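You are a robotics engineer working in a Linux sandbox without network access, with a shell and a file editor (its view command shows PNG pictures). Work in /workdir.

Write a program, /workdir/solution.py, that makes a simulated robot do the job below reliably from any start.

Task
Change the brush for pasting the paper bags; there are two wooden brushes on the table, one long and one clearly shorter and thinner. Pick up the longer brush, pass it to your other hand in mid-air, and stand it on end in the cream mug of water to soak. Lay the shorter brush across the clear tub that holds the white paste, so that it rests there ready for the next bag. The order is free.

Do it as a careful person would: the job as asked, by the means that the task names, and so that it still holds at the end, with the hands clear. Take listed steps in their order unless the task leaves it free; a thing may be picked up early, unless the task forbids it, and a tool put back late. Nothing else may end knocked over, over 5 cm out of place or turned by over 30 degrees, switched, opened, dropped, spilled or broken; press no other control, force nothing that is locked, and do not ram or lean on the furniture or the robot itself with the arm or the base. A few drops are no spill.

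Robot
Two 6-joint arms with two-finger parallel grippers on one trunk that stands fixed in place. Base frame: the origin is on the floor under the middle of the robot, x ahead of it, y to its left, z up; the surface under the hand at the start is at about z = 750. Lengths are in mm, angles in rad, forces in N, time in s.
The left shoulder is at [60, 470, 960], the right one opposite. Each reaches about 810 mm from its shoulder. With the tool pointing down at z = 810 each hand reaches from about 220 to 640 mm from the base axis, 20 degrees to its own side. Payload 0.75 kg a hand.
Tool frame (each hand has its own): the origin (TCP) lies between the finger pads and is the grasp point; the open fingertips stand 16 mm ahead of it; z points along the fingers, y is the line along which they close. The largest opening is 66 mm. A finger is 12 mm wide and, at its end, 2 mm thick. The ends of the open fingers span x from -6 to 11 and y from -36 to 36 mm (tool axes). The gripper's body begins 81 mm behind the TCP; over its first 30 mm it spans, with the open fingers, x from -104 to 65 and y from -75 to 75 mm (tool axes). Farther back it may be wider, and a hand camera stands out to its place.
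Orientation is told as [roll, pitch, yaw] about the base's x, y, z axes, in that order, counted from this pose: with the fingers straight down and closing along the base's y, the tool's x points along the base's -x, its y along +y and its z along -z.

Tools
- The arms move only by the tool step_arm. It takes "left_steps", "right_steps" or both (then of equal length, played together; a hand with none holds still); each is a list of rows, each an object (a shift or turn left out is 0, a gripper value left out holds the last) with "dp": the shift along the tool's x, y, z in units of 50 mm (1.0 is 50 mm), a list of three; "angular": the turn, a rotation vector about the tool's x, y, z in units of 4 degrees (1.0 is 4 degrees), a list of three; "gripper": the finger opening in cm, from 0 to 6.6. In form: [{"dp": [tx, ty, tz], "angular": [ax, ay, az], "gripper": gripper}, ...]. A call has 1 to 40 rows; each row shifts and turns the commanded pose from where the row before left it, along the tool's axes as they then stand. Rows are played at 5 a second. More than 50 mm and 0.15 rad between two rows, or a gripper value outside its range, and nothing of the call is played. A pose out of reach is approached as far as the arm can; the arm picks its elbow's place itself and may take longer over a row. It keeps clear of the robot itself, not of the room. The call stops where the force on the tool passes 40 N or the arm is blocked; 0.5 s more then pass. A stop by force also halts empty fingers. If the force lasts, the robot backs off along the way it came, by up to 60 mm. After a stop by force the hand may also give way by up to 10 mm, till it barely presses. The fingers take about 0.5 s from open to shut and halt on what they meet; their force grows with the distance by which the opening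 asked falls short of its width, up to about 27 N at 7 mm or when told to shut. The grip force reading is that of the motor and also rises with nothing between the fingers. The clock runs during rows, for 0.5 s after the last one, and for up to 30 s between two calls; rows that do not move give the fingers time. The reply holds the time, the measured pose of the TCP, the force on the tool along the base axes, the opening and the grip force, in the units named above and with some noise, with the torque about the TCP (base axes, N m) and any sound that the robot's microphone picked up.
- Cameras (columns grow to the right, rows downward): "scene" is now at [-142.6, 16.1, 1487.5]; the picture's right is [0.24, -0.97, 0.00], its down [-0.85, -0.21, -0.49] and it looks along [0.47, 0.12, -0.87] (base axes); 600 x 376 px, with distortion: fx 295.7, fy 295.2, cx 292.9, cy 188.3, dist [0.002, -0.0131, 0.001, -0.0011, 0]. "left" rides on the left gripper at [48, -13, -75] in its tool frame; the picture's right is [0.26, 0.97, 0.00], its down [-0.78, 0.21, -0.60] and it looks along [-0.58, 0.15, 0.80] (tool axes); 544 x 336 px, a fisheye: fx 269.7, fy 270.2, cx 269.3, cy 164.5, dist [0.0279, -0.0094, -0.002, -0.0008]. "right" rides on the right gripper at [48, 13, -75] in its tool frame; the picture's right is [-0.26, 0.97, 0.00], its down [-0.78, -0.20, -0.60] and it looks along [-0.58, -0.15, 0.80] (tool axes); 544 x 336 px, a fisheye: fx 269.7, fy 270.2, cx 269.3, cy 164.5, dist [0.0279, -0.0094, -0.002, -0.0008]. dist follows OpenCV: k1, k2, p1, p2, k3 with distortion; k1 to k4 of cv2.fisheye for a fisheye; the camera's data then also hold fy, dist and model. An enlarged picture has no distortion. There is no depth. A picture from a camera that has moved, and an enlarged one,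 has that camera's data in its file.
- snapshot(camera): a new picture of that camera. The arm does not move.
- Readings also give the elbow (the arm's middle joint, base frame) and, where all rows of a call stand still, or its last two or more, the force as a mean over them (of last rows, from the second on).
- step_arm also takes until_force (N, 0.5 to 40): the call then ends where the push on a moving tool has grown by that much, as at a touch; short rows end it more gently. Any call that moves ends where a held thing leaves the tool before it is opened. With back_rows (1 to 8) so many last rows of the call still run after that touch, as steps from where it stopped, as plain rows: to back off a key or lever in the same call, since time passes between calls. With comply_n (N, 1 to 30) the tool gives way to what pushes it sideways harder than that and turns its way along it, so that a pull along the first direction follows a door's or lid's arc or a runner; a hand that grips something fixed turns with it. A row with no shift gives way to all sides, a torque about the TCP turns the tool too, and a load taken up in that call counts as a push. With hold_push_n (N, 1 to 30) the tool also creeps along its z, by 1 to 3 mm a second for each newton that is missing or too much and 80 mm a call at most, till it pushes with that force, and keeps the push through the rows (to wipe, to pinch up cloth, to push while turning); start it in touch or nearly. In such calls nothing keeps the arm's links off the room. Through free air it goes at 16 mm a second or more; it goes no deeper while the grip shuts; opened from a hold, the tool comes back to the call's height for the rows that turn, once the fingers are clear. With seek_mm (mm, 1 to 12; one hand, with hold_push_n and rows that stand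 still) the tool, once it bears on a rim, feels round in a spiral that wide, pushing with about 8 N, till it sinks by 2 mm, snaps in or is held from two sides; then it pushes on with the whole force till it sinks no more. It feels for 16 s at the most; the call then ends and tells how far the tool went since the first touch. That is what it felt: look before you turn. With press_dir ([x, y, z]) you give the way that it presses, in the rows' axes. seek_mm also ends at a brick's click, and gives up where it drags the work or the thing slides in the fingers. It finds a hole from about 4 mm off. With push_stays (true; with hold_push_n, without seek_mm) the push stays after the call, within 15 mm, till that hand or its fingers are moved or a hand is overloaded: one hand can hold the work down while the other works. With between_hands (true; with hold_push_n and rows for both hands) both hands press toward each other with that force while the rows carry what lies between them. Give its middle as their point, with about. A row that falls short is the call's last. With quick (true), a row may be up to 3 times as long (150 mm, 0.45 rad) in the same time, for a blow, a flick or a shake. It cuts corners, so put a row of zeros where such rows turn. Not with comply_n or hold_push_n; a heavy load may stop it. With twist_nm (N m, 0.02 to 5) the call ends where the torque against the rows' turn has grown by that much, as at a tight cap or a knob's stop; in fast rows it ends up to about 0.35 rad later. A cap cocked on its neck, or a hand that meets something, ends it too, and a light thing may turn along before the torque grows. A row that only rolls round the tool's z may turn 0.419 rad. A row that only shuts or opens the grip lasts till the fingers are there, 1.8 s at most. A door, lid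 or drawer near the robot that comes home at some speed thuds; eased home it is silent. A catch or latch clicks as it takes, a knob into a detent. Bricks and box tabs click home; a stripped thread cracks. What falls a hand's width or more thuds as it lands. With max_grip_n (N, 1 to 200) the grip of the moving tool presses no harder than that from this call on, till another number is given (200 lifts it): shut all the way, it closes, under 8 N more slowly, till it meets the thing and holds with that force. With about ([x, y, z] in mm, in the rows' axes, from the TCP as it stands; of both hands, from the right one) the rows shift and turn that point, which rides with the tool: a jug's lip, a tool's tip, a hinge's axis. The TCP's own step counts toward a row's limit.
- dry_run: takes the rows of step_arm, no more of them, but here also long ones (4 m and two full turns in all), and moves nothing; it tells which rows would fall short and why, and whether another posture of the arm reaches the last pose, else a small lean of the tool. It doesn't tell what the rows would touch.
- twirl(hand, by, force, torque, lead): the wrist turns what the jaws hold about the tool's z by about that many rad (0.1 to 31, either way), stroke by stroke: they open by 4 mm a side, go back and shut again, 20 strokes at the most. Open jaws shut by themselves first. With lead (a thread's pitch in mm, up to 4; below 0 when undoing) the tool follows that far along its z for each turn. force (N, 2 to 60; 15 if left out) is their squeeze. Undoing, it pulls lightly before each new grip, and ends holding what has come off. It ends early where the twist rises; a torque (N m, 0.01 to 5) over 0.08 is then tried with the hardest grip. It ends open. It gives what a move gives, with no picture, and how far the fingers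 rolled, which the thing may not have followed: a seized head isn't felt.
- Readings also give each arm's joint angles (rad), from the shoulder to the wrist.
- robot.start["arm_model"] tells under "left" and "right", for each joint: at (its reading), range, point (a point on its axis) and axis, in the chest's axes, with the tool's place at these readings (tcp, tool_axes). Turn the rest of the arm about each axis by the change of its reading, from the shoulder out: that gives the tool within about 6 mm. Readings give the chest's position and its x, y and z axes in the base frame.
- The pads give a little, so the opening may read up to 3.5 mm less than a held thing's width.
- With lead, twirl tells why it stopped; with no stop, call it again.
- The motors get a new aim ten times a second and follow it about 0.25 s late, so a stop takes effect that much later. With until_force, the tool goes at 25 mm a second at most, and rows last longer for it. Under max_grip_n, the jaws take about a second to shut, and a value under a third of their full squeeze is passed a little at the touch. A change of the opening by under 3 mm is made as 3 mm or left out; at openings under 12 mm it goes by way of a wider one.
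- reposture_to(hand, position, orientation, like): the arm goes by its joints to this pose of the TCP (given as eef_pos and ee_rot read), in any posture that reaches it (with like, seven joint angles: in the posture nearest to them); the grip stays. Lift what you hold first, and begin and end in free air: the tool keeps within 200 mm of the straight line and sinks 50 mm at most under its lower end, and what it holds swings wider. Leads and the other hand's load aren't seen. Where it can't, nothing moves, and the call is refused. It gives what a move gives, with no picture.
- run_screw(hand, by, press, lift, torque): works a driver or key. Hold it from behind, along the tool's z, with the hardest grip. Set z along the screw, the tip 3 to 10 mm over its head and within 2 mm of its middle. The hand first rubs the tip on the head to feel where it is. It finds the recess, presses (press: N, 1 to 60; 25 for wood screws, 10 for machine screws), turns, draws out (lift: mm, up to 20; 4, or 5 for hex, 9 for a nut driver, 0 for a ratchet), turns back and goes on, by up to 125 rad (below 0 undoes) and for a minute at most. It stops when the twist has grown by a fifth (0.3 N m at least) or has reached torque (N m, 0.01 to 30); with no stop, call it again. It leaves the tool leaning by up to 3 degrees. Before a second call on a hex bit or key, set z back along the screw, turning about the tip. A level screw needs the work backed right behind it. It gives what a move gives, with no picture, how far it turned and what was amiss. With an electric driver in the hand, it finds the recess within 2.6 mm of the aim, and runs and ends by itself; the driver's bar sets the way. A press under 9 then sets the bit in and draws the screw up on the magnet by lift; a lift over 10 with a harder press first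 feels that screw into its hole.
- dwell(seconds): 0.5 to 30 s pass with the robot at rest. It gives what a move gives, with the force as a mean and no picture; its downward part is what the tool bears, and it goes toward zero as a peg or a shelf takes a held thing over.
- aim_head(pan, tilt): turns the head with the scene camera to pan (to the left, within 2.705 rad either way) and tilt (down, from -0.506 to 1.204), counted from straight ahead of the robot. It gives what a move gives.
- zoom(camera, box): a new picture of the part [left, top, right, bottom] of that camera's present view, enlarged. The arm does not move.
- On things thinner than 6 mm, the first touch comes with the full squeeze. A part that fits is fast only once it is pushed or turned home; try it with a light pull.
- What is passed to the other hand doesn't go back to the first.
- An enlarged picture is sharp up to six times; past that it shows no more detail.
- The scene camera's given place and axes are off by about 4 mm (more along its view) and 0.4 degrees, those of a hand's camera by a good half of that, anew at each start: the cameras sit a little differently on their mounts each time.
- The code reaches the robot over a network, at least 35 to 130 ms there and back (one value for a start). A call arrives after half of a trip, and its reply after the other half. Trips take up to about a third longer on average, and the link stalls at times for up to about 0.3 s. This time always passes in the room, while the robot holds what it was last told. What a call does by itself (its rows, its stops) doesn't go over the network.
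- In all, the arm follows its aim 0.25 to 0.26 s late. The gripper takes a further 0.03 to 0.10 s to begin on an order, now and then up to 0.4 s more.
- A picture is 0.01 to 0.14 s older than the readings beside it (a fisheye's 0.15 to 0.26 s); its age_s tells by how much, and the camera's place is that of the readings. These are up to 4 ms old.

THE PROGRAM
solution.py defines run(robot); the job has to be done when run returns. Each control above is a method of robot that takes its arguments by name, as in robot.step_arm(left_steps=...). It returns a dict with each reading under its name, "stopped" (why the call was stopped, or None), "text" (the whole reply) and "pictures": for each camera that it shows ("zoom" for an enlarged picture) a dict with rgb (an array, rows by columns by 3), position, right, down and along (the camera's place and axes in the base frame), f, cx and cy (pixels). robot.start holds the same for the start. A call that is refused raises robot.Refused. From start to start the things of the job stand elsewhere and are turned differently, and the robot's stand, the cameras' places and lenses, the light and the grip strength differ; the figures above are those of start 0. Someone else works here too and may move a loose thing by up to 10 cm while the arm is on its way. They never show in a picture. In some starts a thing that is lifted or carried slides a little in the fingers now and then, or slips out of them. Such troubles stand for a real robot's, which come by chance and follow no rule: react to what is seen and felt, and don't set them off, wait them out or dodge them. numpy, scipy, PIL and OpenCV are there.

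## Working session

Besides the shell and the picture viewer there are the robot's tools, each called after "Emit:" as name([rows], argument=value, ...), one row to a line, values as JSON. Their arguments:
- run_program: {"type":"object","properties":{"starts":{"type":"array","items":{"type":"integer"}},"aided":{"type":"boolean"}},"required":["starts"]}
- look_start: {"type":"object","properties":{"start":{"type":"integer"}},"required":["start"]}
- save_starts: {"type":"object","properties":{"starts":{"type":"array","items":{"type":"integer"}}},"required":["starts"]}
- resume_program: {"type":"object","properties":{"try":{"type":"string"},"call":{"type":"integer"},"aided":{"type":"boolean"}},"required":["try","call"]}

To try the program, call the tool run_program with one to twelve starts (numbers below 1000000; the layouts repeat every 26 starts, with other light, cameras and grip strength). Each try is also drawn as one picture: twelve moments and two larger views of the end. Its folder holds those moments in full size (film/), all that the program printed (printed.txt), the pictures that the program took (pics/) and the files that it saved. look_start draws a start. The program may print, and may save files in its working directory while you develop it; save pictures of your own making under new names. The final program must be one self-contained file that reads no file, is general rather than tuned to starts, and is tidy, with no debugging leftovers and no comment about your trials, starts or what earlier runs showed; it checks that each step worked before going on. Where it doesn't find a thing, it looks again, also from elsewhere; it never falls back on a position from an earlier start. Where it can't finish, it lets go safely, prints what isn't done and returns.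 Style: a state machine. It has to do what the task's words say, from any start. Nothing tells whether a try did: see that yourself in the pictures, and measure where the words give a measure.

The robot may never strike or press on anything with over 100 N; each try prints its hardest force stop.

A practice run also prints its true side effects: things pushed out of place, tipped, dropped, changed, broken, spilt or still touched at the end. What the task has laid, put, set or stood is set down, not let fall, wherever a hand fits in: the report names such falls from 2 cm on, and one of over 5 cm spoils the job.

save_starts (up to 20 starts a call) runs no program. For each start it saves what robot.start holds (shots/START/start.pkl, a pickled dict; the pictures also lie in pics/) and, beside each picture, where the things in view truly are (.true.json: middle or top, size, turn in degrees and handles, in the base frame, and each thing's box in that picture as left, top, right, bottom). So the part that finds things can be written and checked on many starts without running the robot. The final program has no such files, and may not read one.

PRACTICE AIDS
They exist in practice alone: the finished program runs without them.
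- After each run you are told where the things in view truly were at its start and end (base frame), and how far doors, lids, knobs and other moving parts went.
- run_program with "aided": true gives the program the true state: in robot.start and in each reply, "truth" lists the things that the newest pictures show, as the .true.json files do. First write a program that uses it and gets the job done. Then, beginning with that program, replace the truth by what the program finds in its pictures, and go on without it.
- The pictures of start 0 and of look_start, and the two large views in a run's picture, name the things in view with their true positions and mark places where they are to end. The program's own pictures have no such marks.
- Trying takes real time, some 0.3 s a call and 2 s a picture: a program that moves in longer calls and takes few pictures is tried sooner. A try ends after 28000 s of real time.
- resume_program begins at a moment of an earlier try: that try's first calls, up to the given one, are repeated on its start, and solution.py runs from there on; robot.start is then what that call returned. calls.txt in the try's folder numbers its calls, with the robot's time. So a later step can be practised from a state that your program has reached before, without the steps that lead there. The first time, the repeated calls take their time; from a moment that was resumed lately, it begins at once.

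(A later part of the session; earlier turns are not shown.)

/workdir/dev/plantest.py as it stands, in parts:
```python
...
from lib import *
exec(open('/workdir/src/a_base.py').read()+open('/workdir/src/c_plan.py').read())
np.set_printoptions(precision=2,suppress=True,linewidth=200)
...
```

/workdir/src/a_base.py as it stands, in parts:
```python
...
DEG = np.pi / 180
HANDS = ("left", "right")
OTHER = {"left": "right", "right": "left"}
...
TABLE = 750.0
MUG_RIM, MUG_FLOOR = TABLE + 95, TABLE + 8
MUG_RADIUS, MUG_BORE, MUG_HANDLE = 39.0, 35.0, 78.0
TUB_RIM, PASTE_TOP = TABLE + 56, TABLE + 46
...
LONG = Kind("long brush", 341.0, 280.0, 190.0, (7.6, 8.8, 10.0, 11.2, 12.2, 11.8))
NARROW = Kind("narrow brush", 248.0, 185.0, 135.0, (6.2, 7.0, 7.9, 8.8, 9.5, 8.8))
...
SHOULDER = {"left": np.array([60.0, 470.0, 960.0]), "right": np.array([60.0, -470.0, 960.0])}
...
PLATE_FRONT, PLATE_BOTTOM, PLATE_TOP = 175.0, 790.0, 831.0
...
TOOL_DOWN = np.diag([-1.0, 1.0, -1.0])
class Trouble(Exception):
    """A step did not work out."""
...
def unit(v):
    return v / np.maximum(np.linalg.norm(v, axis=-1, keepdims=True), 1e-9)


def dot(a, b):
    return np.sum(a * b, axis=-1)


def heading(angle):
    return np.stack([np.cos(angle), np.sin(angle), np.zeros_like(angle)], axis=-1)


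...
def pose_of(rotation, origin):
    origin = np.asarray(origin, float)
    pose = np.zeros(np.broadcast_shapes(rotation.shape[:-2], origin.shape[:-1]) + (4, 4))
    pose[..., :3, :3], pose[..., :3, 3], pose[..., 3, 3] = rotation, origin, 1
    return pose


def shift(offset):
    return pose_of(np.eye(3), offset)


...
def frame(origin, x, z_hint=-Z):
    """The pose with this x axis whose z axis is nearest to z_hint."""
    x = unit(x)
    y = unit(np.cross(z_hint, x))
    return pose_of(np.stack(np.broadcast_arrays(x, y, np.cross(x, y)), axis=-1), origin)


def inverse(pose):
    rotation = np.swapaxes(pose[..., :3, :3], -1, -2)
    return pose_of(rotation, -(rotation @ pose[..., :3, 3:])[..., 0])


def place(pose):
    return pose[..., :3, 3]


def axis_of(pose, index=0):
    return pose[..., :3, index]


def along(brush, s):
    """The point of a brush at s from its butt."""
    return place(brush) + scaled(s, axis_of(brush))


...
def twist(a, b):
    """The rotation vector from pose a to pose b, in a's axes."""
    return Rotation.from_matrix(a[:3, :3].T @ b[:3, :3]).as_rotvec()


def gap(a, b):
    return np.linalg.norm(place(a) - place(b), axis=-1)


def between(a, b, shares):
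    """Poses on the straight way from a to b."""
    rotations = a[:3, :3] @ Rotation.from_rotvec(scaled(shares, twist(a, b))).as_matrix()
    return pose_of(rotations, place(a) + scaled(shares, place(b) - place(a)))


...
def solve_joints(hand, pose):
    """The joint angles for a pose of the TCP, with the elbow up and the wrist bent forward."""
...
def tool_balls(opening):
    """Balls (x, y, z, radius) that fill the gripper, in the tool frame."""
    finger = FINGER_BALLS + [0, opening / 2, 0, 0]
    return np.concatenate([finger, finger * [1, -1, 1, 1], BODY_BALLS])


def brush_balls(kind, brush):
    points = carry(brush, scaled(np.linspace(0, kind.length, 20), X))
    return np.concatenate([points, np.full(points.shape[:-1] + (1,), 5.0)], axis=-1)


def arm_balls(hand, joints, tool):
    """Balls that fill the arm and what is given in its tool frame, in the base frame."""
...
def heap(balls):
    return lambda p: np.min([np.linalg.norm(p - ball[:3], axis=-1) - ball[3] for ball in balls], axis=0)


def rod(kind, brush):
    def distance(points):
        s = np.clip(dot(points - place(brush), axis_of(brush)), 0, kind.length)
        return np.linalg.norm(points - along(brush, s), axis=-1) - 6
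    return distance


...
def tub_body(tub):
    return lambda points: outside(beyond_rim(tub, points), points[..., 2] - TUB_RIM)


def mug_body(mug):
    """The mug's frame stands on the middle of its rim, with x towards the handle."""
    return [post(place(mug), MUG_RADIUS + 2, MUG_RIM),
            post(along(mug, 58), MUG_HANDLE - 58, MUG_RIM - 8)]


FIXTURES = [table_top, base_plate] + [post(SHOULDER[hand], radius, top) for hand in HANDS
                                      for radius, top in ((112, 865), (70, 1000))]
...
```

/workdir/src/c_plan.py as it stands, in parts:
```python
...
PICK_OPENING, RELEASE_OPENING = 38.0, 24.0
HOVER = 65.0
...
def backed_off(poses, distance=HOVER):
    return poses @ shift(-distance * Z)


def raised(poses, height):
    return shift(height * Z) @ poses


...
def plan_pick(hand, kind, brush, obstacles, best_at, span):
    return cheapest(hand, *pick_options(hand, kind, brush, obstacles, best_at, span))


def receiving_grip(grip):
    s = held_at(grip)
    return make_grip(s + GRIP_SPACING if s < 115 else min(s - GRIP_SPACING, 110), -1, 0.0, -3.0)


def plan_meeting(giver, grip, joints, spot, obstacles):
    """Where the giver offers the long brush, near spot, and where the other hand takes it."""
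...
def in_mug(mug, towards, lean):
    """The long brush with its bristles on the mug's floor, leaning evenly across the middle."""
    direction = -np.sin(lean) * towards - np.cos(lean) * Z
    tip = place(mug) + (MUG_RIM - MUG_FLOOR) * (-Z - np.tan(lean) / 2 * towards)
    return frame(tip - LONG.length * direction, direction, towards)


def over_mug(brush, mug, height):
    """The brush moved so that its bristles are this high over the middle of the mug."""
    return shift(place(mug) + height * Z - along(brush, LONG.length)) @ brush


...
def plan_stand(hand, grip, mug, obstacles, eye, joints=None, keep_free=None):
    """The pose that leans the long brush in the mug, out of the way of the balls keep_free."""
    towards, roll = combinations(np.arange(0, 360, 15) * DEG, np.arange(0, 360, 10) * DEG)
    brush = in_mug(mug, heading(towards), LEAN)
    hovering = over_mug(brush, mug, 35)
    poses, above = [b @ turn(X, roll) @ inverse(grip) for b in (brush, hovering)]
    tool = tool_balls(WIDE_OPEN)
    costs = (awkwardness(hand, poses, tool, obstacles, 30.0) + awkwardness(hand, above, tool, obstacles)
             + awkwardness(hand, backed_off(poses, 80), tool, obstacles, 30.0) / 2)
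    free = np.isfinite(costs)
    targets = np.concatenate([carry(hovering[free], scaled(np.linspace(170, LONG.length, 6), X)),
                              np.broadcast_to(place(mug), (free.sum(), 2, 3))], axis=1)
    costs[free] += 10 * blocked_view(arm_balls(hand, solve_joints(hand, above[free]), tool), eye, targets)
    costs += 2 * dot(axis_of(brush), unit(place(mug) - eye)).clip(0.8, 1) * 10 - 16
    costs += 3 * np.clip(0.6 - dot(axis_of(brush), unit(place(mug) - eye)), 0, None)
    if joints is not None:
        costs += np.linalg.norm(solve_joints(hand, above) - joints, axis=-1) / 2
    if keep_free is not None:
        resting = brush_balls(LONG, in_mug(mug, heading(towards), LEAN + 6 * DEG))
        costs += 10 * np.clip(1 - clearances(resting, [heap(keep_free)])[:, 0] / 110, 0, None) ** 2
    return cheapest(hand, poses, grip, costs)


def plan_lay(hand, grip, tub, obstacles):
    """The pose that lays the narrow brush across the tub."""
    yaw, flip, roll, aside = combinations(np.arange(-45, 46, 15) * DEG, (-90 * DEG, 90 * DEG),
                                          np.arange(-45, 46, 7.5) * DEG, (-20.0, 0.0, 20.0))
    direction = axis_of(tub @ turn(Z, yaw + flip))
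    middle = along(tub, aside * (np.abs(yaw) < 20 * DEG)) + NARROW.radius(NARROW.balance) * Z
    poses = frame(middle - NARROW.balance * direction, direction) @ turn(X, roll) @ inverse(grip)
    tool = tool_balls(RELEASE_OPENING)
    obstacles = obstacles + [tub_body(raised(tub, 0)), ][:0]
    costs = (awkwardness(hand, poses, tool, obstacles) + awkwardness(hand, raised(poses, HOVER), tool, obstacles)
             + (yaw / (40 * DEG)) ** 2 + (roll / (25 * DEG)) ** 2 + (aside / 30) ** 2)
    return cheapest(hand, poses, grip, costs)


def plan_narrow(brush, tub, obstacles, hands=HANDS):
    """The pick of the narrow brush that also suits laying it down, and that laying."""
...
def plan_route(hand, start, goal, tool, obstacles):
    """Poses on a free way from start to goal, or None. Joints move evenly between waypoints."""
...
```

```bash
cd /workdir/src && python3 - <<'E'
s=open('c_plan.py').read()
s=s.replace("    obstacles = obstacles + [tub_body(raised(tub, 0)), ][:0]\n","")
s=s.replace("""    costs += 2 * dot(axis_of(brush), unit(place(mug) - eye)).clip(0.8, 1) * 10 - 16
    costs += 3 * np.clip(0.6 - dot(axis_of(brush), unit(place(mug) - eye)), 0, None)
""","""    foreshortening = dot(axis_of(brush), unit(place(mug) - eye))
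    costs += 30 * (foreshortening - foreshortening.clip(0.55, 0.8)) ** 2 * 5
    costs += 6 * np.clip(axis_of(poses, 2)[:, 2], 0, None) ** 2
""")
open('c_plan.py','w').write(s)
E
cat > d_rig.py <<'E'

# ---------------------------------------------------------------- motion

class Rig:
    """Moves the arms. The joints are soft, so every move starts from the measured pose."""

    def __init__(self, robot):
        self.robot, self.reading = robot, robot.start

    def pose(self, hand):
        rotation = Rotation.from_euler("xyz", self.reading[hand + "_ee_rot"]).as_matrix()
        return pose_of(rotation @ TOOL_DOWN, self.reading[hand + "_eef_pos"])

    def joints(self, hand):
        return solve_joints(hand, self.pose(hand))

    def opening(self, hand):
        return self.reading[hand + "_width"]

    def play(self, hand, rows, **options):
        self.reading = self.robot.step_arm(**{hand + "_steps": rows}, **options)
        dbg_move(self, hand, rows)  #DBG
        if self.reading["stopped"]:
            raise Trouble(f"the {hand} arm stopped: {self.reading['stopped']}")

    def set_opening(self, hand, opening):
        self.play(hand, [{"gripper": opening / 10}, {}])

    def follow(self, hand, poses, pace):
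        """Go through the poses, gently at both ends, by at most pace mm a row."""
        sizes = [max(gap(a, b), 280 * np.linalg.norm(twist(a, b))) for a, b in zip(poses, poses[1:])]
        marks = np.r_[0, np.cumsum(sizes)]
        count = int(marks[-1] / pace) + 3
        if count > 39 and len(poses) > 2:
            self.follow(hand, poses[:len(poses) // 2 + 1], pace)
            return self.follow(hand, poses[len(poses) // 2:], pace)
        count = min(count, 39)
        speeds = np.minimum(np.minimum(np.arange(count), np.arange(count)[::-1]) + 1, 3)
        indices = np.interp(np.r_[0, np.cumsum(speeds)] / speeds.sum() * marks[-1], marks, np.arange(len(poses)))
        stops = [between(poses[i], poses[i + 1], np.array([index - i]))[0]
                 for index, i in zip(indices, np.minimum(indices.astype(int), len(poses) - 2))]
        self.play(hand, [{"dp": list(place(inverse(a) @ b) / 50), "angular": list(twist(a, b) / (4 * DEG))}
                         for a, b in zip(stops, stops[1:])] + [{}])

    def move(self, hand, goal, pace=20.0):
        self.follow(hand, [self.pose(hand), goal], pace)

    def settle(self, hand, goal, tolerance=3.0, tries=3):
        """Correct the pose until it is read within the tolerance."""
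        for _ in range(tries):
            pose = self.pose(hand)
            if gap(pose, goal) < tolerance and np.linalg.norm(twist(pose, goal)) < 0.6 * DEG * tolerance:
                return
            self.move(hand, goal, 15.0)

E
cat > x_dbg.py <<'E'

import pickle as _pk, time as _time, builtins as _bi
np.set_printoptions(precision=1, suppress=True, linewidth=200)
_LOG = []
_OUT = open('dbg.txt', 'w')
def dbg(*a):
    _bi.print(*a, file=_OUT, flush=True)
def dbg_move(rig, hand, rows):
    r = rig.reading
    dbg(f"   t{r['time']:.0f} {hand[0]} n{len(rows)} p{place(rig.pose(hand))} q{np.round(np.degrees(rig.joints(hand))).astype(int)} F{np.round(r[hand+'_ft_force']).astype(int)} w{r[hand+'_width']} g{r[hand+'_grasp_force']}", r['stopped'] or '', *[f'{k}: {v}' for k, v in r.items() if 'sound' in k or 'hear' in k])
    if r['stopped']: dbg('   TEXT', r['text'][:300].replace('\n', ' | '))
def dbg_pic(tag, reply, **kw):
    _LOG.append(dict(tag=tag, truth=[t for t in reply.get('truth', []) if 'yaw' in t], **kw))
    _pk.dump(_LOG, open('log.pkl', 'wb'))
def dbg_brush(b, kind):
    u = axis_of(b)
    return f"mid{along(b, kind.length/2)} yaw{np.degrees(np.arctan2(u[1],u[0])):.1f} el{np.degrees(np.arcsin(u[2])):.1f}"
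E
cat > e_aided.py <<'E'

class Camera:
    def __init__(self, picture):
        self.data, self.rgb = picture, picture["rgb"]
        self.eye = np.asarray(picture["position"], float)
        self.axes = np.array([picture["right"], picture["down"], picture["along"]], float)
        self.focal = np.array([picture["f"], picture.get("fy", picture["f"])])
        self.centre = np.array([picture["cx"], picture["cy"]])
    def pixels(self, points):
        local = (points - self.eye) @ self.axes.T
        return local[..., :2] / local[..., 2:] * self.focal + self.centre

class Job:
    def __init__(s, robot):
        s.robot=robot; s.rig=Rig(robot); s.T={}; s.note(robot.start)
        s.held={}; s.standing=None
    def note(s,r):
        for t in r.get('truth',[]): s.T[t['name']]=t
    def show(s,n):
        t=s.T[n]; dbg('  TRUE',n,t['centre'],t['yaw'],t['tilt'],t['foot_top_z'])
    def zoom(s,tag,pts,**kw):
        px=s.scene.pixels(np.array(pts)); lo,hi=px.min(0)-8,px.max(0)+8
        c=(lo+hi)/2;h=np.maximum((hi-lo)/2,[50,31.3]);h=np.array([1,.626])*max(h[0],h[1]/.626)
        box=np.r_[np.maximum(c-h,0),np.minimum(c+h,[600,376])]
        r=s.robot.zoom(camera='scene',box=[int(v) for v in box]); s.note(r); dbg_pic(tag,r,reading={k:v for k,v in s.rig.reading.items() if k not in('pictures','truth','text')},**kw)
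    def snap(s,tag,hand,**kw):
        r=s.robot.snapshot(camera=hand); s.note(r); dbg_pic(tag,r,hand=hand,reading={k:v for k,v in s.rig.reading.items() if k not in('pictures','truth','text')},**kw); return r
    def world(s):
        T=s.T
        def br(n,k):
            u=heading(np.array(T[n]['yaw']*DEG)); return frame(np.array(T[n]['centre'])-u*k.length/2,u)
        u=heading(np.array(T['mug']['yaw']*DEG)); c=np.array(T['mug']['centre'])-19*u; c[2]=MUG_RIM
        t=np.array(T['paste tub']['centre']); t[2]=TUB_RIM
        s.long=br('paste brush',LONG); s.mug=frame(c,u,Z); s.tub=frame(t,heading(np.array(T['paste tub']['yaw']*DEG)),Z)
        if 'narrow brush' in T: s.narrow=br('narrow brush',NARROW)
    def tool(s,hand):
        b=tool_balls(s.rig.opening(hand))
        return np.concatenate([b,brush_balls(*s.held[hand])]) if hand in s.held else b
    def obs(s,tub=True):
        return FIXTURES+mug_body(s.mug)+([tub_body(s.tub)] if tub else [])+([rod(LONG,s.standing)] if s.standing is not None else [])
    def travel(s,hand,goal,obs=None):
        o=OTHER[hand]
        obs=(s.obs() if obs is None else obs)+[heap(arm_balls(o,s.rig.joints(o),s.tool(o)))]
        route=plan_route(hand,s.rig.pose(hand),goal,s.tool(hand),obs)
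        if route is None: raise Trouble('no route')
        s.rig.follow(hand,route,28.0 if hand in s.held else 38.0)
    def park(s,hand,obs=None):
        s.travel(hand,pose_of(TOOL_DOWN,SHOULDER[hand]+[280,0,120]),obs)
    def pick(s,plan,kind,brush,tag):
        rig,h=s.rig,plan.hand
        rig.set_opening(h,PICK_OPENING+12)
        s.travel(h,backed_off(plan.pose,HOVER+20)); rig.move(h,backed_off(plan.pose)); rig.settle(h,backed_off(plan.pose),5)
        s.snap(tag+'_hover',h,prior=brush)
        rig.set_opening(h,PICK_OPENING)
        rig.move(h,backed_off(plan.pose,28)); rig.settle(h,backed_off(plan.pose,28))
        s.snap(tag+'_near',h,prior=brush)
        goal=raised(plan.pose,-6 if kind is NARROW else 0)
        rig.move(h,goal,10); dbg('  at grasp err',place(rig.pose(h))-place(plan.pose))
        s.snap(tag+'_at',h,prior=brush)
        rig.set_opening(h,0); s.held[h]=(kind,plan.grip)
        up=raised(plan.pose,25); rig.move(h,up,10)
        out=max(0,PLATE_FRONT+25-brush_balls(kind,brush)[:,0].min())
        if out: up=shift(out*X)@up; rig.move(h,up,15)
        rig.move(h,raised(up,60),15)
        s.snap(tag+'_lifted',h,prior=rig.pose(h)@plan.grip)
        s.show('paste brush' if kind is LONG else 'narrow brush'); dbg('  believed',dbg_brush(rig.pose(h)@plan.grip,kind))
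        if rig.opening(h)<2: raise Trouble('empty')
    def run(s):
        rig=s.rig
        for h in HANDS: s.mug=shift([2000,0,0]); s.park(h,FIXTURES+[lambda p:p[...,2]-MUG_RIM])
        rig.reading=s.robot.aim_head(pan=0,tilt=0.95)
        s.scene=Camera(s.snap('scene','scene')['pictures']['scene'])
        for y in(-260,0,260): s.zoom('tile',[[x,y+dy,z] for x,z in((200,750),(700,830)) for dy in(-250,250)])
        s.world()
        s.zoom('long',brush_balls(LONG,s.long)[:,:3],prior=s.long); s.zoom('narrow',brush_balls(NARROW,s.narrow)[:,:3],prior=s.narrow)
        s.zoom('mug',place(s.mug)+np.array([[0,90,20],[0,-90,-110]]))
        obs=s.obs()
        picks=[plan_pick(h,LONG,s.long,obs,45,(30,200)) for h in HANDS]
        st=[plan_stand(OTHER[p.hand],receiving_grip(p.grip),s.mug,obs,s.scene.eye) for p in picks]
        p=picks[int(np.argmin([a.cost+b.cost for a,b in zip(picks,st)]))]
        g,t=p.hand,OTHER[p.hand]
        dbg('PICK',g); s.pick(p,LONG,s.long,'long')
        offer,take=plan_meeting(g,p.grip,rig.joints(g),(place(s.tub)+place(s.mug))/2,obs)
        dbg('OFFER'); s.travel(g,offer.pose); rig.settle(g,offer.pose,5)
        b=rig.pose(g)@p.grip
        s.zoom('offer',brush_balls(LONG,b)[:,:3],prior=b); s.show('paste brush'); dbg('  believed',dbg_brush(b,LONG))
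        goal=b@inverse(offer.pose@p.grip)@take.pose
        s.travel(t,backed_off(goal,90)); rig.move(t,backed_off(goal,70)); rig.settle(t,backed_off(goal,70),4)
        s.snap('take_hover',t,prior=rig.pose(g)@p.grip)
        rig.move(t,backed_off(goal,28)); rig.settle(t,backed_off(goal,28))
        s.snap('take_near',t,prior=rig.pose(g)@p.grip)
        rig.move(t,goal,10); rig.settle(t,goal)
        s.snap('take_at',t,prior=rig.pose(g)@p.grip)
        rig.set_opening(t,0)
        if rig.opening(t)<2: raise Trouble('empty')
        rig.set_opening(g,45); del s.held[g]; s.held[t]=(LONG,take.grip)
        rig.move(g,backed_off(rig.pose(g),90)); rig.set_opening(g,66); s.park(g)
        b=rig.pose(t)@take.grip
        s.zoom('taken',brush_balls(LONG,b)[:,:3],prior=b); s.show('paste brush'); dbg('  believed',dbg_brush(b,LONG))
        s.world()
        pn,ln=plan_narrow(s.narrow,s.tub,{h:s.obs(False) for h in HANDS})
        kf=np.concatenate([arm_balls(pn.hand,solve_joints(pn.hand,q),tool_balls(66)) for q in(pn.pose,ln.pose,raised(pn.pose,110),raised(ln.pose,70))])
        S=plan_stand(t,take.grip,s.mug,s.obs(),s.scene.eye,rig.joints(t),kf)
        final=S.pose@take.grip
        above=over_mug(final,s.mug,35)@inverse(take.grip)
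        dbg('STAND'); s.travel(t,raised(above,25)); rig.move(t,above); rig.settle(t,above)
        b=rig.pose(t)@take.grip
        s.zoom('over_mug',np.r_[brush_balls(LONG,b)[:,:3],place(s.mug)+np.array([[0,60,20],[0,-60,-110]])],prior=b); s.show('paste brush'); dbg('  believed',dbg_brush(b,LONG))
        tb=s.T['paste brush']; a=tb['yaw']*DEG; e=-abs(tb['tilt'])*DEG
        u=np.cos(e)*heading(np.array(a))+np.sin(e)*Z
        if u[:2]@axis_of(b)[:2]<0: u[:2]*=-1
        tip=np.array(tb['centre'])+u*LONG.length/2; err=tip-along(b,LONG.length); dbg('  tip error',err, 'angle',np.degrees(np.arccos(u@axis_of(b))))
        if np.linalg.norm(err)>45: raise Trouble('far off')
        fix=shift(-err)
        goal=fix@over_mug(final,s.mug,15)@inverse(take.grip); rig.move(t,goal); rig.settle(t,goal)
        goal=fix@over_mug(final,s.mug,-8)@inverse(take.grip); rig.move(t,goal,10)
        goal=raised(fix@S.pose,3); rig.move(t,goal,10); rig.settle(t,goal,4,1)
        b=rig.pose(t)@take.grip
        s.zoom('in_mug',np.r_[brush_balls(LONG,b)[:,:3],place(s.mug)+np.array([[0,60,20],[0,-60,-110]])],prior=b); s.show('paste brush'); s.show('mug')
        rig.play(t,[{'gripper':1.6},{},{'gripper':2.4},{'gripper':3.2},{'gripper':4.0},{'gripper':5.0},{'gripper':6.6},{},{}]); del s.held[t]
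        rig.move(t,backed_off(rig.pose(t),85),12)
        s.standing=in_mug(s.mug,-unit(axis_of(final)*[1,1,0]),34*DEG)
        s.park(t)
        s.zoom('stood',np.r_[brush_balls(LONG,s.standing)[:,:3],place(s.mug)+np.array([[0,60,20],[0,-60,-110]])],prior=s.standing); s.show('paste brush'); s.show('mug')
        s.zoom('tub',place(s.tub)+np.array([[-110,130,-56],[110,-130,0],[-110,-130,-56],[110,130,0]]))
        s.zoom('narrow2',brush_balls(NARROW,s.narrow)[:,:3],prior=s.narrow)
        s.world()
        pn,ln=plan_narrow(s.narrow,s.tub,{h:s.obs(False) for h in HANDS}); h=pn.hand
        dbg('NARROW',h); s.pick(pn,NARROW,s.narrow,'narrow')
        s.travel(h,raised(ln.pose,HOVER+20)); rig.move(h,raised(ln.pose,HOVER)); rig.settle(h,raised(ln.pose,HOVER),4)
        b=rig.pose(h)@pn.grip
        s.zoom('over_tub',np.r_[brush_balls(NARROW,b)[:,:3],place(s.tub)+np.array([[-110,130,-56],[110,-130,0],[-110,-130,-56],[110,130,0]])],prior=b); s.show('narrow brush'); dbg('  believed',dbg_brush(b,NARROW))
        rig.move(h,raised(ln.pose,15)); rig.settle(h,raised(ln.pose,15))
        rig.move(h,raised(ln.pose,-5),5); dbg('  at lay err',place(rig.pose(h))-place(ln.pose))
        s.zoom('on_tub',np.r_[brush_balls(NARROW,b)[:,:3],place(s.tub)+np.array([[-110,130,-56],[110,-130,0],[-110,-130,-56],[110,130,0]])],prior=b); s.show('narrow brush')
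        rig.play(h,[{'gripper':1.6},{},{'gripper':2.4},{},{}]); del s.held[h]
        rig.move(h,raised(rig.pose(h),70),12); s.park(h)
        s.zoom('laid',np.r_[brush_balls(NARROW,b)[:,:3],place(s.tub)+np.array([[-110,130,-56],[110,-130,0],[-110,-130,-56],[110,130,0]])],prior=ln.pose@pn.grip); s.show('narrow brush');s.show('paste tub')

def run(robot):
    j=Job(robot)
    try: j.run()
    except Trouble as e:
        print('TROUBLE',e); dbg('TROUBLE',e)
        robot.dwell(seconds=2)
        j.zoom('trouble',[[x,dy,z] for x,z in((200,750),(700,830)) for dy in(-350,350)]); j.show('paste brush'); j.show('narrow brush')
E
cd .. && cat src/a_base.py src/c_plan.py src/d_rig.py src/x_dbg.py src/e_aided.py > solution.py && python3 -c "import solution" && rm -f dbg.txt
```

```text
(no output)
```

Emit:
run_program(starts=[0], aided=true)

```text
start 0: the program ran to its end; ended at 126 s after 84 calls; force stops 0; side effects: none; picture: runs/007_start0/film.png
truly, at the start (base frame, mm): paste brush middle [414.0, 63.0, 811.0], turned 64.0 degrees; mug middle [391.0, -166.0, 797.0], turned -89.0 degrees; narrow brush middle [264.0, -57.0, 755.0], turned -118.0 degrees; paste tub middle [429.0, 63.0, 778.0], turned -81.0 degrees; starch paste middle [424.0, 77.0, 769.0]; half-made paper bag middle [368.0, 358.0, 754.0]; bone folder middle [442.0, -289.0, 753.0], turned -18.0 degrees; card mat middle [375.0, 362.0, 750.0], its own corners [[238.0, 591.0, 750.0], [226.0, 138.0, 750.0], [509.0, 151.0, 750.0], [525.0, 568.0, 750.0]], 100% lying open; cardboard former middle [453.0, 359.0, 753.0], turned -90.0 degrees; paper sheet under the former middle [366.0, 392.0, 751.0], its own corners [[213.0, 618.0, 750.0], [224.0, 149.0, 751.0], [519.0, 189.0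, 751.0], [508.0, 610.0, 750.0]], 100% lying open
truly, at the end (base frame, mm): paste brush middle [439.0, -106.0, 899.0], turned -142.0 degrees; mug middle [391.0, -166.0, 797.0], turned -89.0 degrees; narrow brush middle [434.0, 67.0, 810.0], turned -170.0 degrees; paste tub middle [429.0, 63.0, 778.0], turned -81.0 degrees; paper sheet under the former middle [366.0, 392.0, 751.0], its own corners [[213.0, 618.0, 750.0], [224.0, 149.0, 751.0], [519.0, 189.0, 751.0], [508.0, 610.0, 750.0]], 100% lying open; half-made paper bag middle [368.0, 358.0, 754.0]; card mat middle [375.0, 362.0, 750.0], its own corners [[238.0, 591.0, 750.0], [226.0, 138.0, 750.0], [509.0, 151.0, 750.0], [525.0, 568.0, 750.0]], 100% lying open; cardboard former middle [453.0, 359.0, 753.0], turned -90.0 degrees; bone folder middle [442.0, -289.0, 753.0], turned -18.0 degrees; paper bag middle [475.0, 711.0, 752.0]; paper bag middle [500.0, 750.0, 782.0]; paper bag middle [478.0, 758.0, 775.0]; paper bag middle [479.0, 753.0, 771.0]; paper bag middle [492.0, 755.0, 778.0]; paper bag middle [478.0, 750.0, 768.0]; paper bag middle [473.0, 749.0, 764.0]
```

```bash
cd /workdir; cut -c1-150 runs/007_start0/dbg.txt
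```

```text
   t3 l n14 p[ 343.3  470.  1077. ] q[  1 -14 102  -1  93   0] F[14  0  5] w66.0 g0.0 
   t6 r n12 p[ 341.  -469.9 1073.9] q[ -1 -14 103   1  93   0] F[14  2  7] w66.0 g0.0 
PICK left
   t10 l n2 p[ 341.9  470.4 1076.5] q[  1 -14 102  -1  93   0] F[13  0  6] w49.9 g0.0 
   t14 l n19 p[351.4 -35.6 896.2] q[ -62   48   46    6   80 -126] F[-13  24  -2] w49.9 g0.1 
   t16 l n5 p[352.4 -41.5 875.3] q[ -62   50   46    5   77 -127] F[-11  20   0] w49.9 g0.1 
   t17 l n2 p[352.8 -43.6 875.4] q[ -62   50   46    5   77 -127] F[ 1 -2  4] w37.9 g0.1 
   t19 l n5 p[355.6 -46.2 840.6] q[ -62   53   47    5   73 -127] F[-12  22   0] w37.9 g0.1 
   t20 l n4 p[358.6 -43.7 837.3] q[ -61   53   47    5   73 -127] F[ 3 -8  5] w37.9 g0.1 
   t22 l n6 p[360.  -42.8 809.6] q[ -61   56   48    5   70 -126] F[-13  23   3] w37.9 g0.1 
  at grasp err [-1.2  2.5 -1.4]
   t23 l n2 p[361.2 -43.4 809.6] q[ -61   56   48    5   70 -126] F[-2  2  3] w6.8 g27.3 
   t25 l n6 p[360.3 -41.7 820.3] q[ -61   56   46    5   73 -126] F[ 0  1 -4] w6.8 g26.8 
   t27 l n9 p[360.8 -42.8 884. ] q[ -61   53   38    5   83 -126] F[ 0  2 -8] w6.8 g27.1 
  TRUE paste brush [412.0, 65.0, 888.0] 65.0 2 [878.0, 897.0]
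  believed mid[412.9  65.9 885.7] yaw64.4 el0.8
OFFER
   t31 l n12 p[ 258.3 -156.   970.1] q[ -76   36   66   20   36 -118] F[  7 -26   0] w6.8 g26.9 
   t32 l n4 p[ 256.5 -155.4  968.1] q[ -76   36   66   20   36 -117] F[  1 -10  -4] w6.8 g27.0 
  TRUE paste brush [364.0, -88.0, 967.0] 32.0 37 [956.0, 978.0]
  believed mid[361.  -95.3 968.5] yaw29.9 el0.2
   t36 r n16 p[ 364.1 -196.3  974.6] q[ 14  30 104  78 100 -47] F[ 2 -1  4] w66.0 g0.0 
   t37 r n5 p[ 349.7 -180.5  969.1] q[ 17  30 107  80  99 -48] F[4 0 4] w66.0 g0.0 
   t39 r n6 p[ 330.  -140.7  963.9] q[ 23  30 108  85  95 -48] F[ 7  2 -1] w66.0 g0.0 
   t41 r n4 p[ 329.1 -140.9  963.3] q[ 23  30 109  85  94 -48] F[11  4 -7] w66.0 g0.1 
   t42 r n4 p[ 328.4 -141.8  967.3] q[ 23  29 109  84  95 -48] F[11  6 -9] w66.0 g0.0 
   t44 r n6 p[ 317.6 -121.   967.1] q[ 26  29 109  87  92 -49] F[14  5 -8] w66.0 g0.0 
   t45 r n4 p[ 314.8 -117.   968.6] q[ 27  29 109  88  92 -49] F[ 9  2 -6] w66.0 g0.0 
   t47 r n2 p[ 315.3 -116.5  972.6] q[ 27  28 109  88  92 -47] F[ 3  2 -3] w6.1 g27.1 
   t48 l n2 p[ 257.  -155.2  972. ] q[ -76   35   66   19   36 -117] F[  4 -18   1] w44.7 g0.1 
   t50 l n8 p[ 230.   -99.2 1034.8] q[ -78   20   79   20   38 -119] F[  5 -20   2] w44.7 g0.0 
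   t51 l n2 p[ 228.7  -98.4 1033.6] q[ -78   20   79   20   38 -118] F[  3 -12  -3] w65.7 g0.0 
   t56 l n21 p[ 339.8  471.4 1075.5] q[  2 -15 103  -2  92   1] F[14  0  4] w65.7 g0.0 
  TRUE paste brush [367.0, -92.0, 969.0] 29.0 36 [957.0, 982.0]
  believed mid[359.7 -93.8 972.6] yaw29.9 el0.4
STAND
   t63 r n29 p[ 476.5  -93.8 1109.1] q[ 23  22  79  81  68 106] F[4 2 5] w5.5 g27.1 
   t64 r n5 p[ 481.   -92.9 1078.1] q[ 23  25  81  82  67 103] F[-1 -1  3] w5.5 g27.3 
   t66 r n4 p[ 480.9  -92.8 1075.3] q[ 23  25  82  82  67 103] F[2 0 5] w5.5 g27.2 
  TRUE paste brush [457.0, -113.0, 1021.0] -146.0 118 [868.0, 1174.0]
  believed mid[ 460.4 -107.6 1031.5] yaw-150.1 el-61.9
  tip error [ -0.1 -10.1 -10.6] angle 1.9390930116518106
   t67 r n4 p[ 480.2  -83.5 1064.2] q[ 24  26  82  83  66 101] F[2 0 5] w5.5 g27.3 
   t69 r n6 p[ 481.1  -80.4 1042.4] q[24 28 83 84 66 98] F[2 0 4] w5.5 g26.0 
   t72 r n12 p[457.4 -91.  965. ] q[24 31 95 91 65 81] F[3 1 5] w5.5 g27.2 
   t73 r n4 p[459.  -94.4 962.9] q[24 31 95 90 65 82] F[-8 -3  3] w5.5 g26.6 
  TRUE paste brush [434.0, -116.0, 909.0] -145.0 119 [756.0, 1061.0]
  TRUE mug [391.0, -166.0, 797.0] -89.0 0 [750.0, 845.0]
   t77 r n9 p[459.1 -94.4 963. ] q[24 31 95 90 65 82] F[-2 -1  0] w65.5 g0.0 
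   t80 r n11 p[ 466.7 -175.8  969.1] q[ 14  27 100  85  73  82] F[16  5 -6] w65.5 g0.1 
   t84 r n21 p[ 336.9 -471.6 1083.5] q[ -1 -16 102   1  93  -1] F[ 9  1 -1] w65.5 g0.1 
  TRUE paste brush [439.0, -106.0, 899.0] -142.0 124 [754.0, 1043.0]
  TRUE mug [391.0, -166.0, 797.0] -89.0 0 [750.0, 845.0]
NARROW left
   t86 l n2 p[ 336.1  471.5 1076. ] q[  2 -15 103  -2  93   2] F[ 3 -1  0] w49.6 g0.0 
   t91 l n21 p[269.3 -49.8 846.9] q[-69  50  51   1  79  49] F[-8 24  1] w49.6 g0.0 
   t92 l n4 p[262.9 -59.5 831.2] q[-69  52  50   0  78  49] F[-8 20  3] w49.6 g0.1 
   t94 l n2 p[263.5 -60.9 831. ] q[-69  53  49   0  78  49] F[-10  26   0] w37.6 g0.0 
   t95 l n5 p[263.5 -60.  799.1] q[-69  54  52   0  73  49] F[ 2 -5  5] w37.6 g0.1 
   t96 l n4 p[262.6 -57.3 791.6] q[-69  54  54   0  71  49] F[ 3 -8  4] w37.6 g0.0 
   t98 l n7 p[263.2 -56.2 761.6] q[-69  58  53   0  69  50] F[-5 13  6] w37.6 g0.0 
  at grasp err [-0.3  1.7 -4.4]
   t100 l n2 p[263.5 -56.5 761.5] q[-69  58  53   0  69  50] F[-4  9  6] w8.2 g26.9 
   t102 l n6 p[261.3 -51.7 765.7] q[-69  58  53   0  72  49] F[  5 -13  -8] w8.2 g26.7 
   t104 l n9 p[263.6 -57.6 849.3] q[-69  51  49   0  80  49] F[  6 -16  -6] w8.2 g27.1 
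  TRUE narrow brush [264.0, -56.0, 842.0] -118.0 1 [836.0, 849.0]
  believed mid[264.1 -56.7 838.3] yaw-117.9 el-0.2
   t107 l n14 p[436.9  63.3 907.7] q[-47  45  49  -1  86 124] F[ 23 -24   2] w8.2 g26.7 
   t109 l n5 p[441.1  63.9 895.3] q[-47  45  51   0  83 125] F[ 17 -17   3] w8.2 g26.9 
   t110 l n4 p[439.   65.8 887.2] q[-47  45  52   0  82 124] F[ 16 -16   1] w8.2 g26.9 
  TRUE narrow brush [435.0, 70.0, 878.0] -171.0 5 [867.0, 888.0]
  believed mid[440.   65.9 876.2] yaw-171.2 el-0.2
   t112 l n6 p[440.7  62.8 851.2] q[-47  48  55   0  76 124] F[-3  3  4] w8.2 g27.0 
   t114 l n4 p[438.9  64.7 837.2] q[-47  48  57   0  74 124] F[ 4 -4  6] w8.2 g26.7 
   t116 l n8 p[438.5  64.4 818.6] q[-47  50  57   0  73 124] F[-5  5  7] w8.2 g27.3 
  at lay err [-0.4 -0.2 -3. ]
  TRUE narrow brush [434.0, 68.0, 809.0] -171.0 6 [803.0, 815.0]
   t118 l n5 p[437.   64.3 813.3] q[-47  51  57   0  73 124] F[-7  8  2] w24.1 g0.1 
   t120 l n9 p[434.4  66.9 859.3] q[-47  49  52   0  82 124] F[ 3 -4 -7] w24.1 g0.0 
   t126 l n26 p[ 341.7  474.9 1084.9] q[  3 -15 101  -2  93   3] F[12 -1  5] w24.1 g0.1 
  TRUE narrow brush [434.0, 67.0, 810.0] -170.0 0 [805.0, 816.0]
  TRUE paste tub [429.0, 63.0, 778.0] -81.0 0 [750.0, 806.0]
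```

View /workdir/runs/007_start0/film.png

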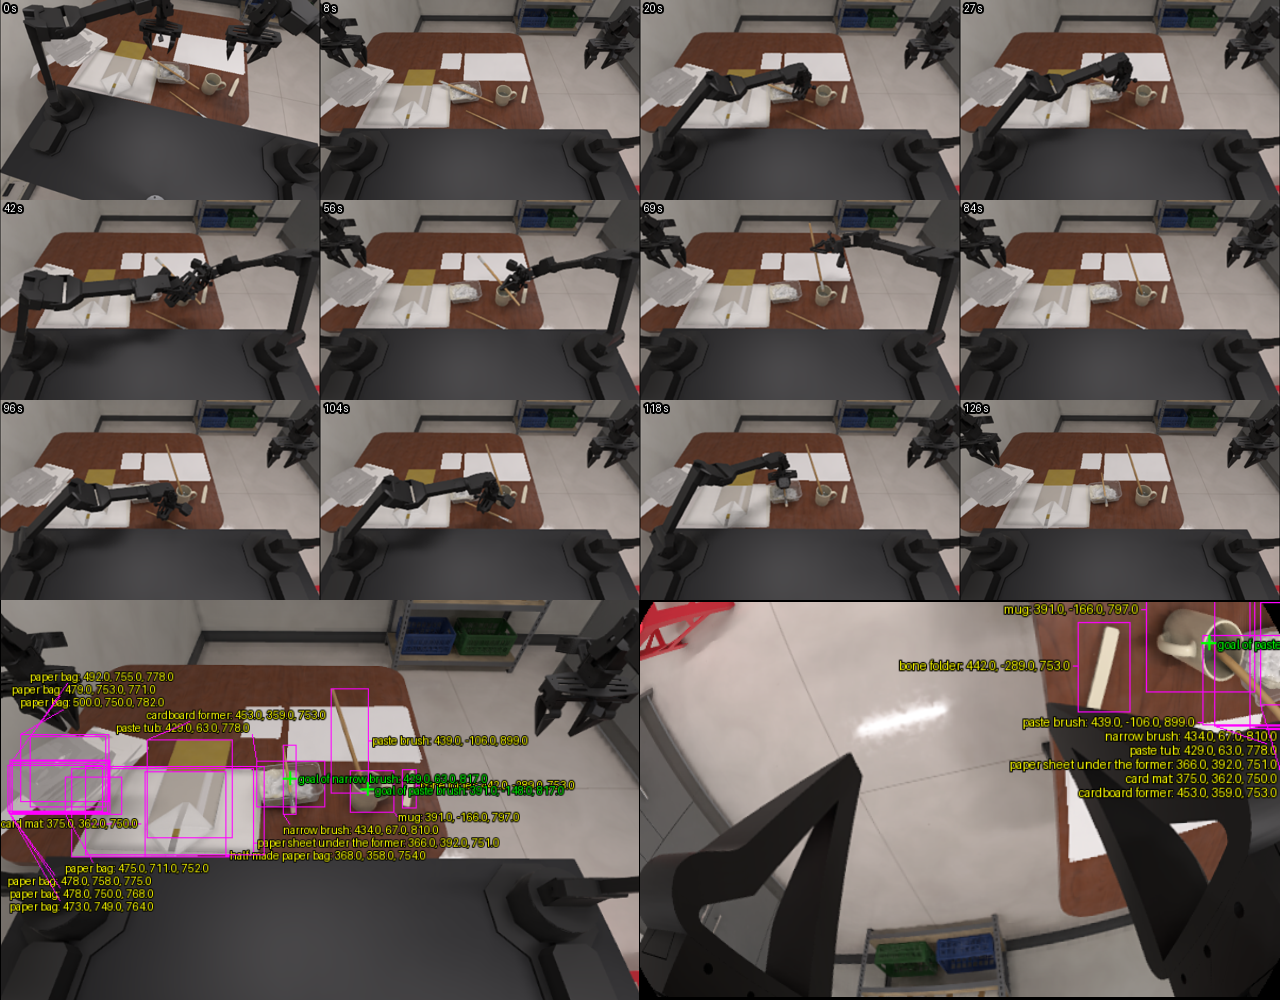

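```bash
cd /workdir && sed -i "s/e=-abs(tb\['tilt'\])\*DEG/e=-np.arcsin(min(1,(tb['foot_top_z'][1]-tb['foot_top_z'][0]-5)\/341))/" src/e_aided.py && sed -i 's/TABLE + 95, TABLE + 8/TABLE + 95, TABLE + 7/' src/a_base.py && sed -i "s/up=raised(plan.pose,25); rig.move(h,up,10)/up=raised(plan.pose,22); rig.move(h,up,10); rig.settle(h,up,8)/" src/e_aided.py && cat src/a_base.py src/c_plan.py src/d_rig.py src/x_dbg.py src/e_aided.py > solution.py
```

```text
(no output)
```

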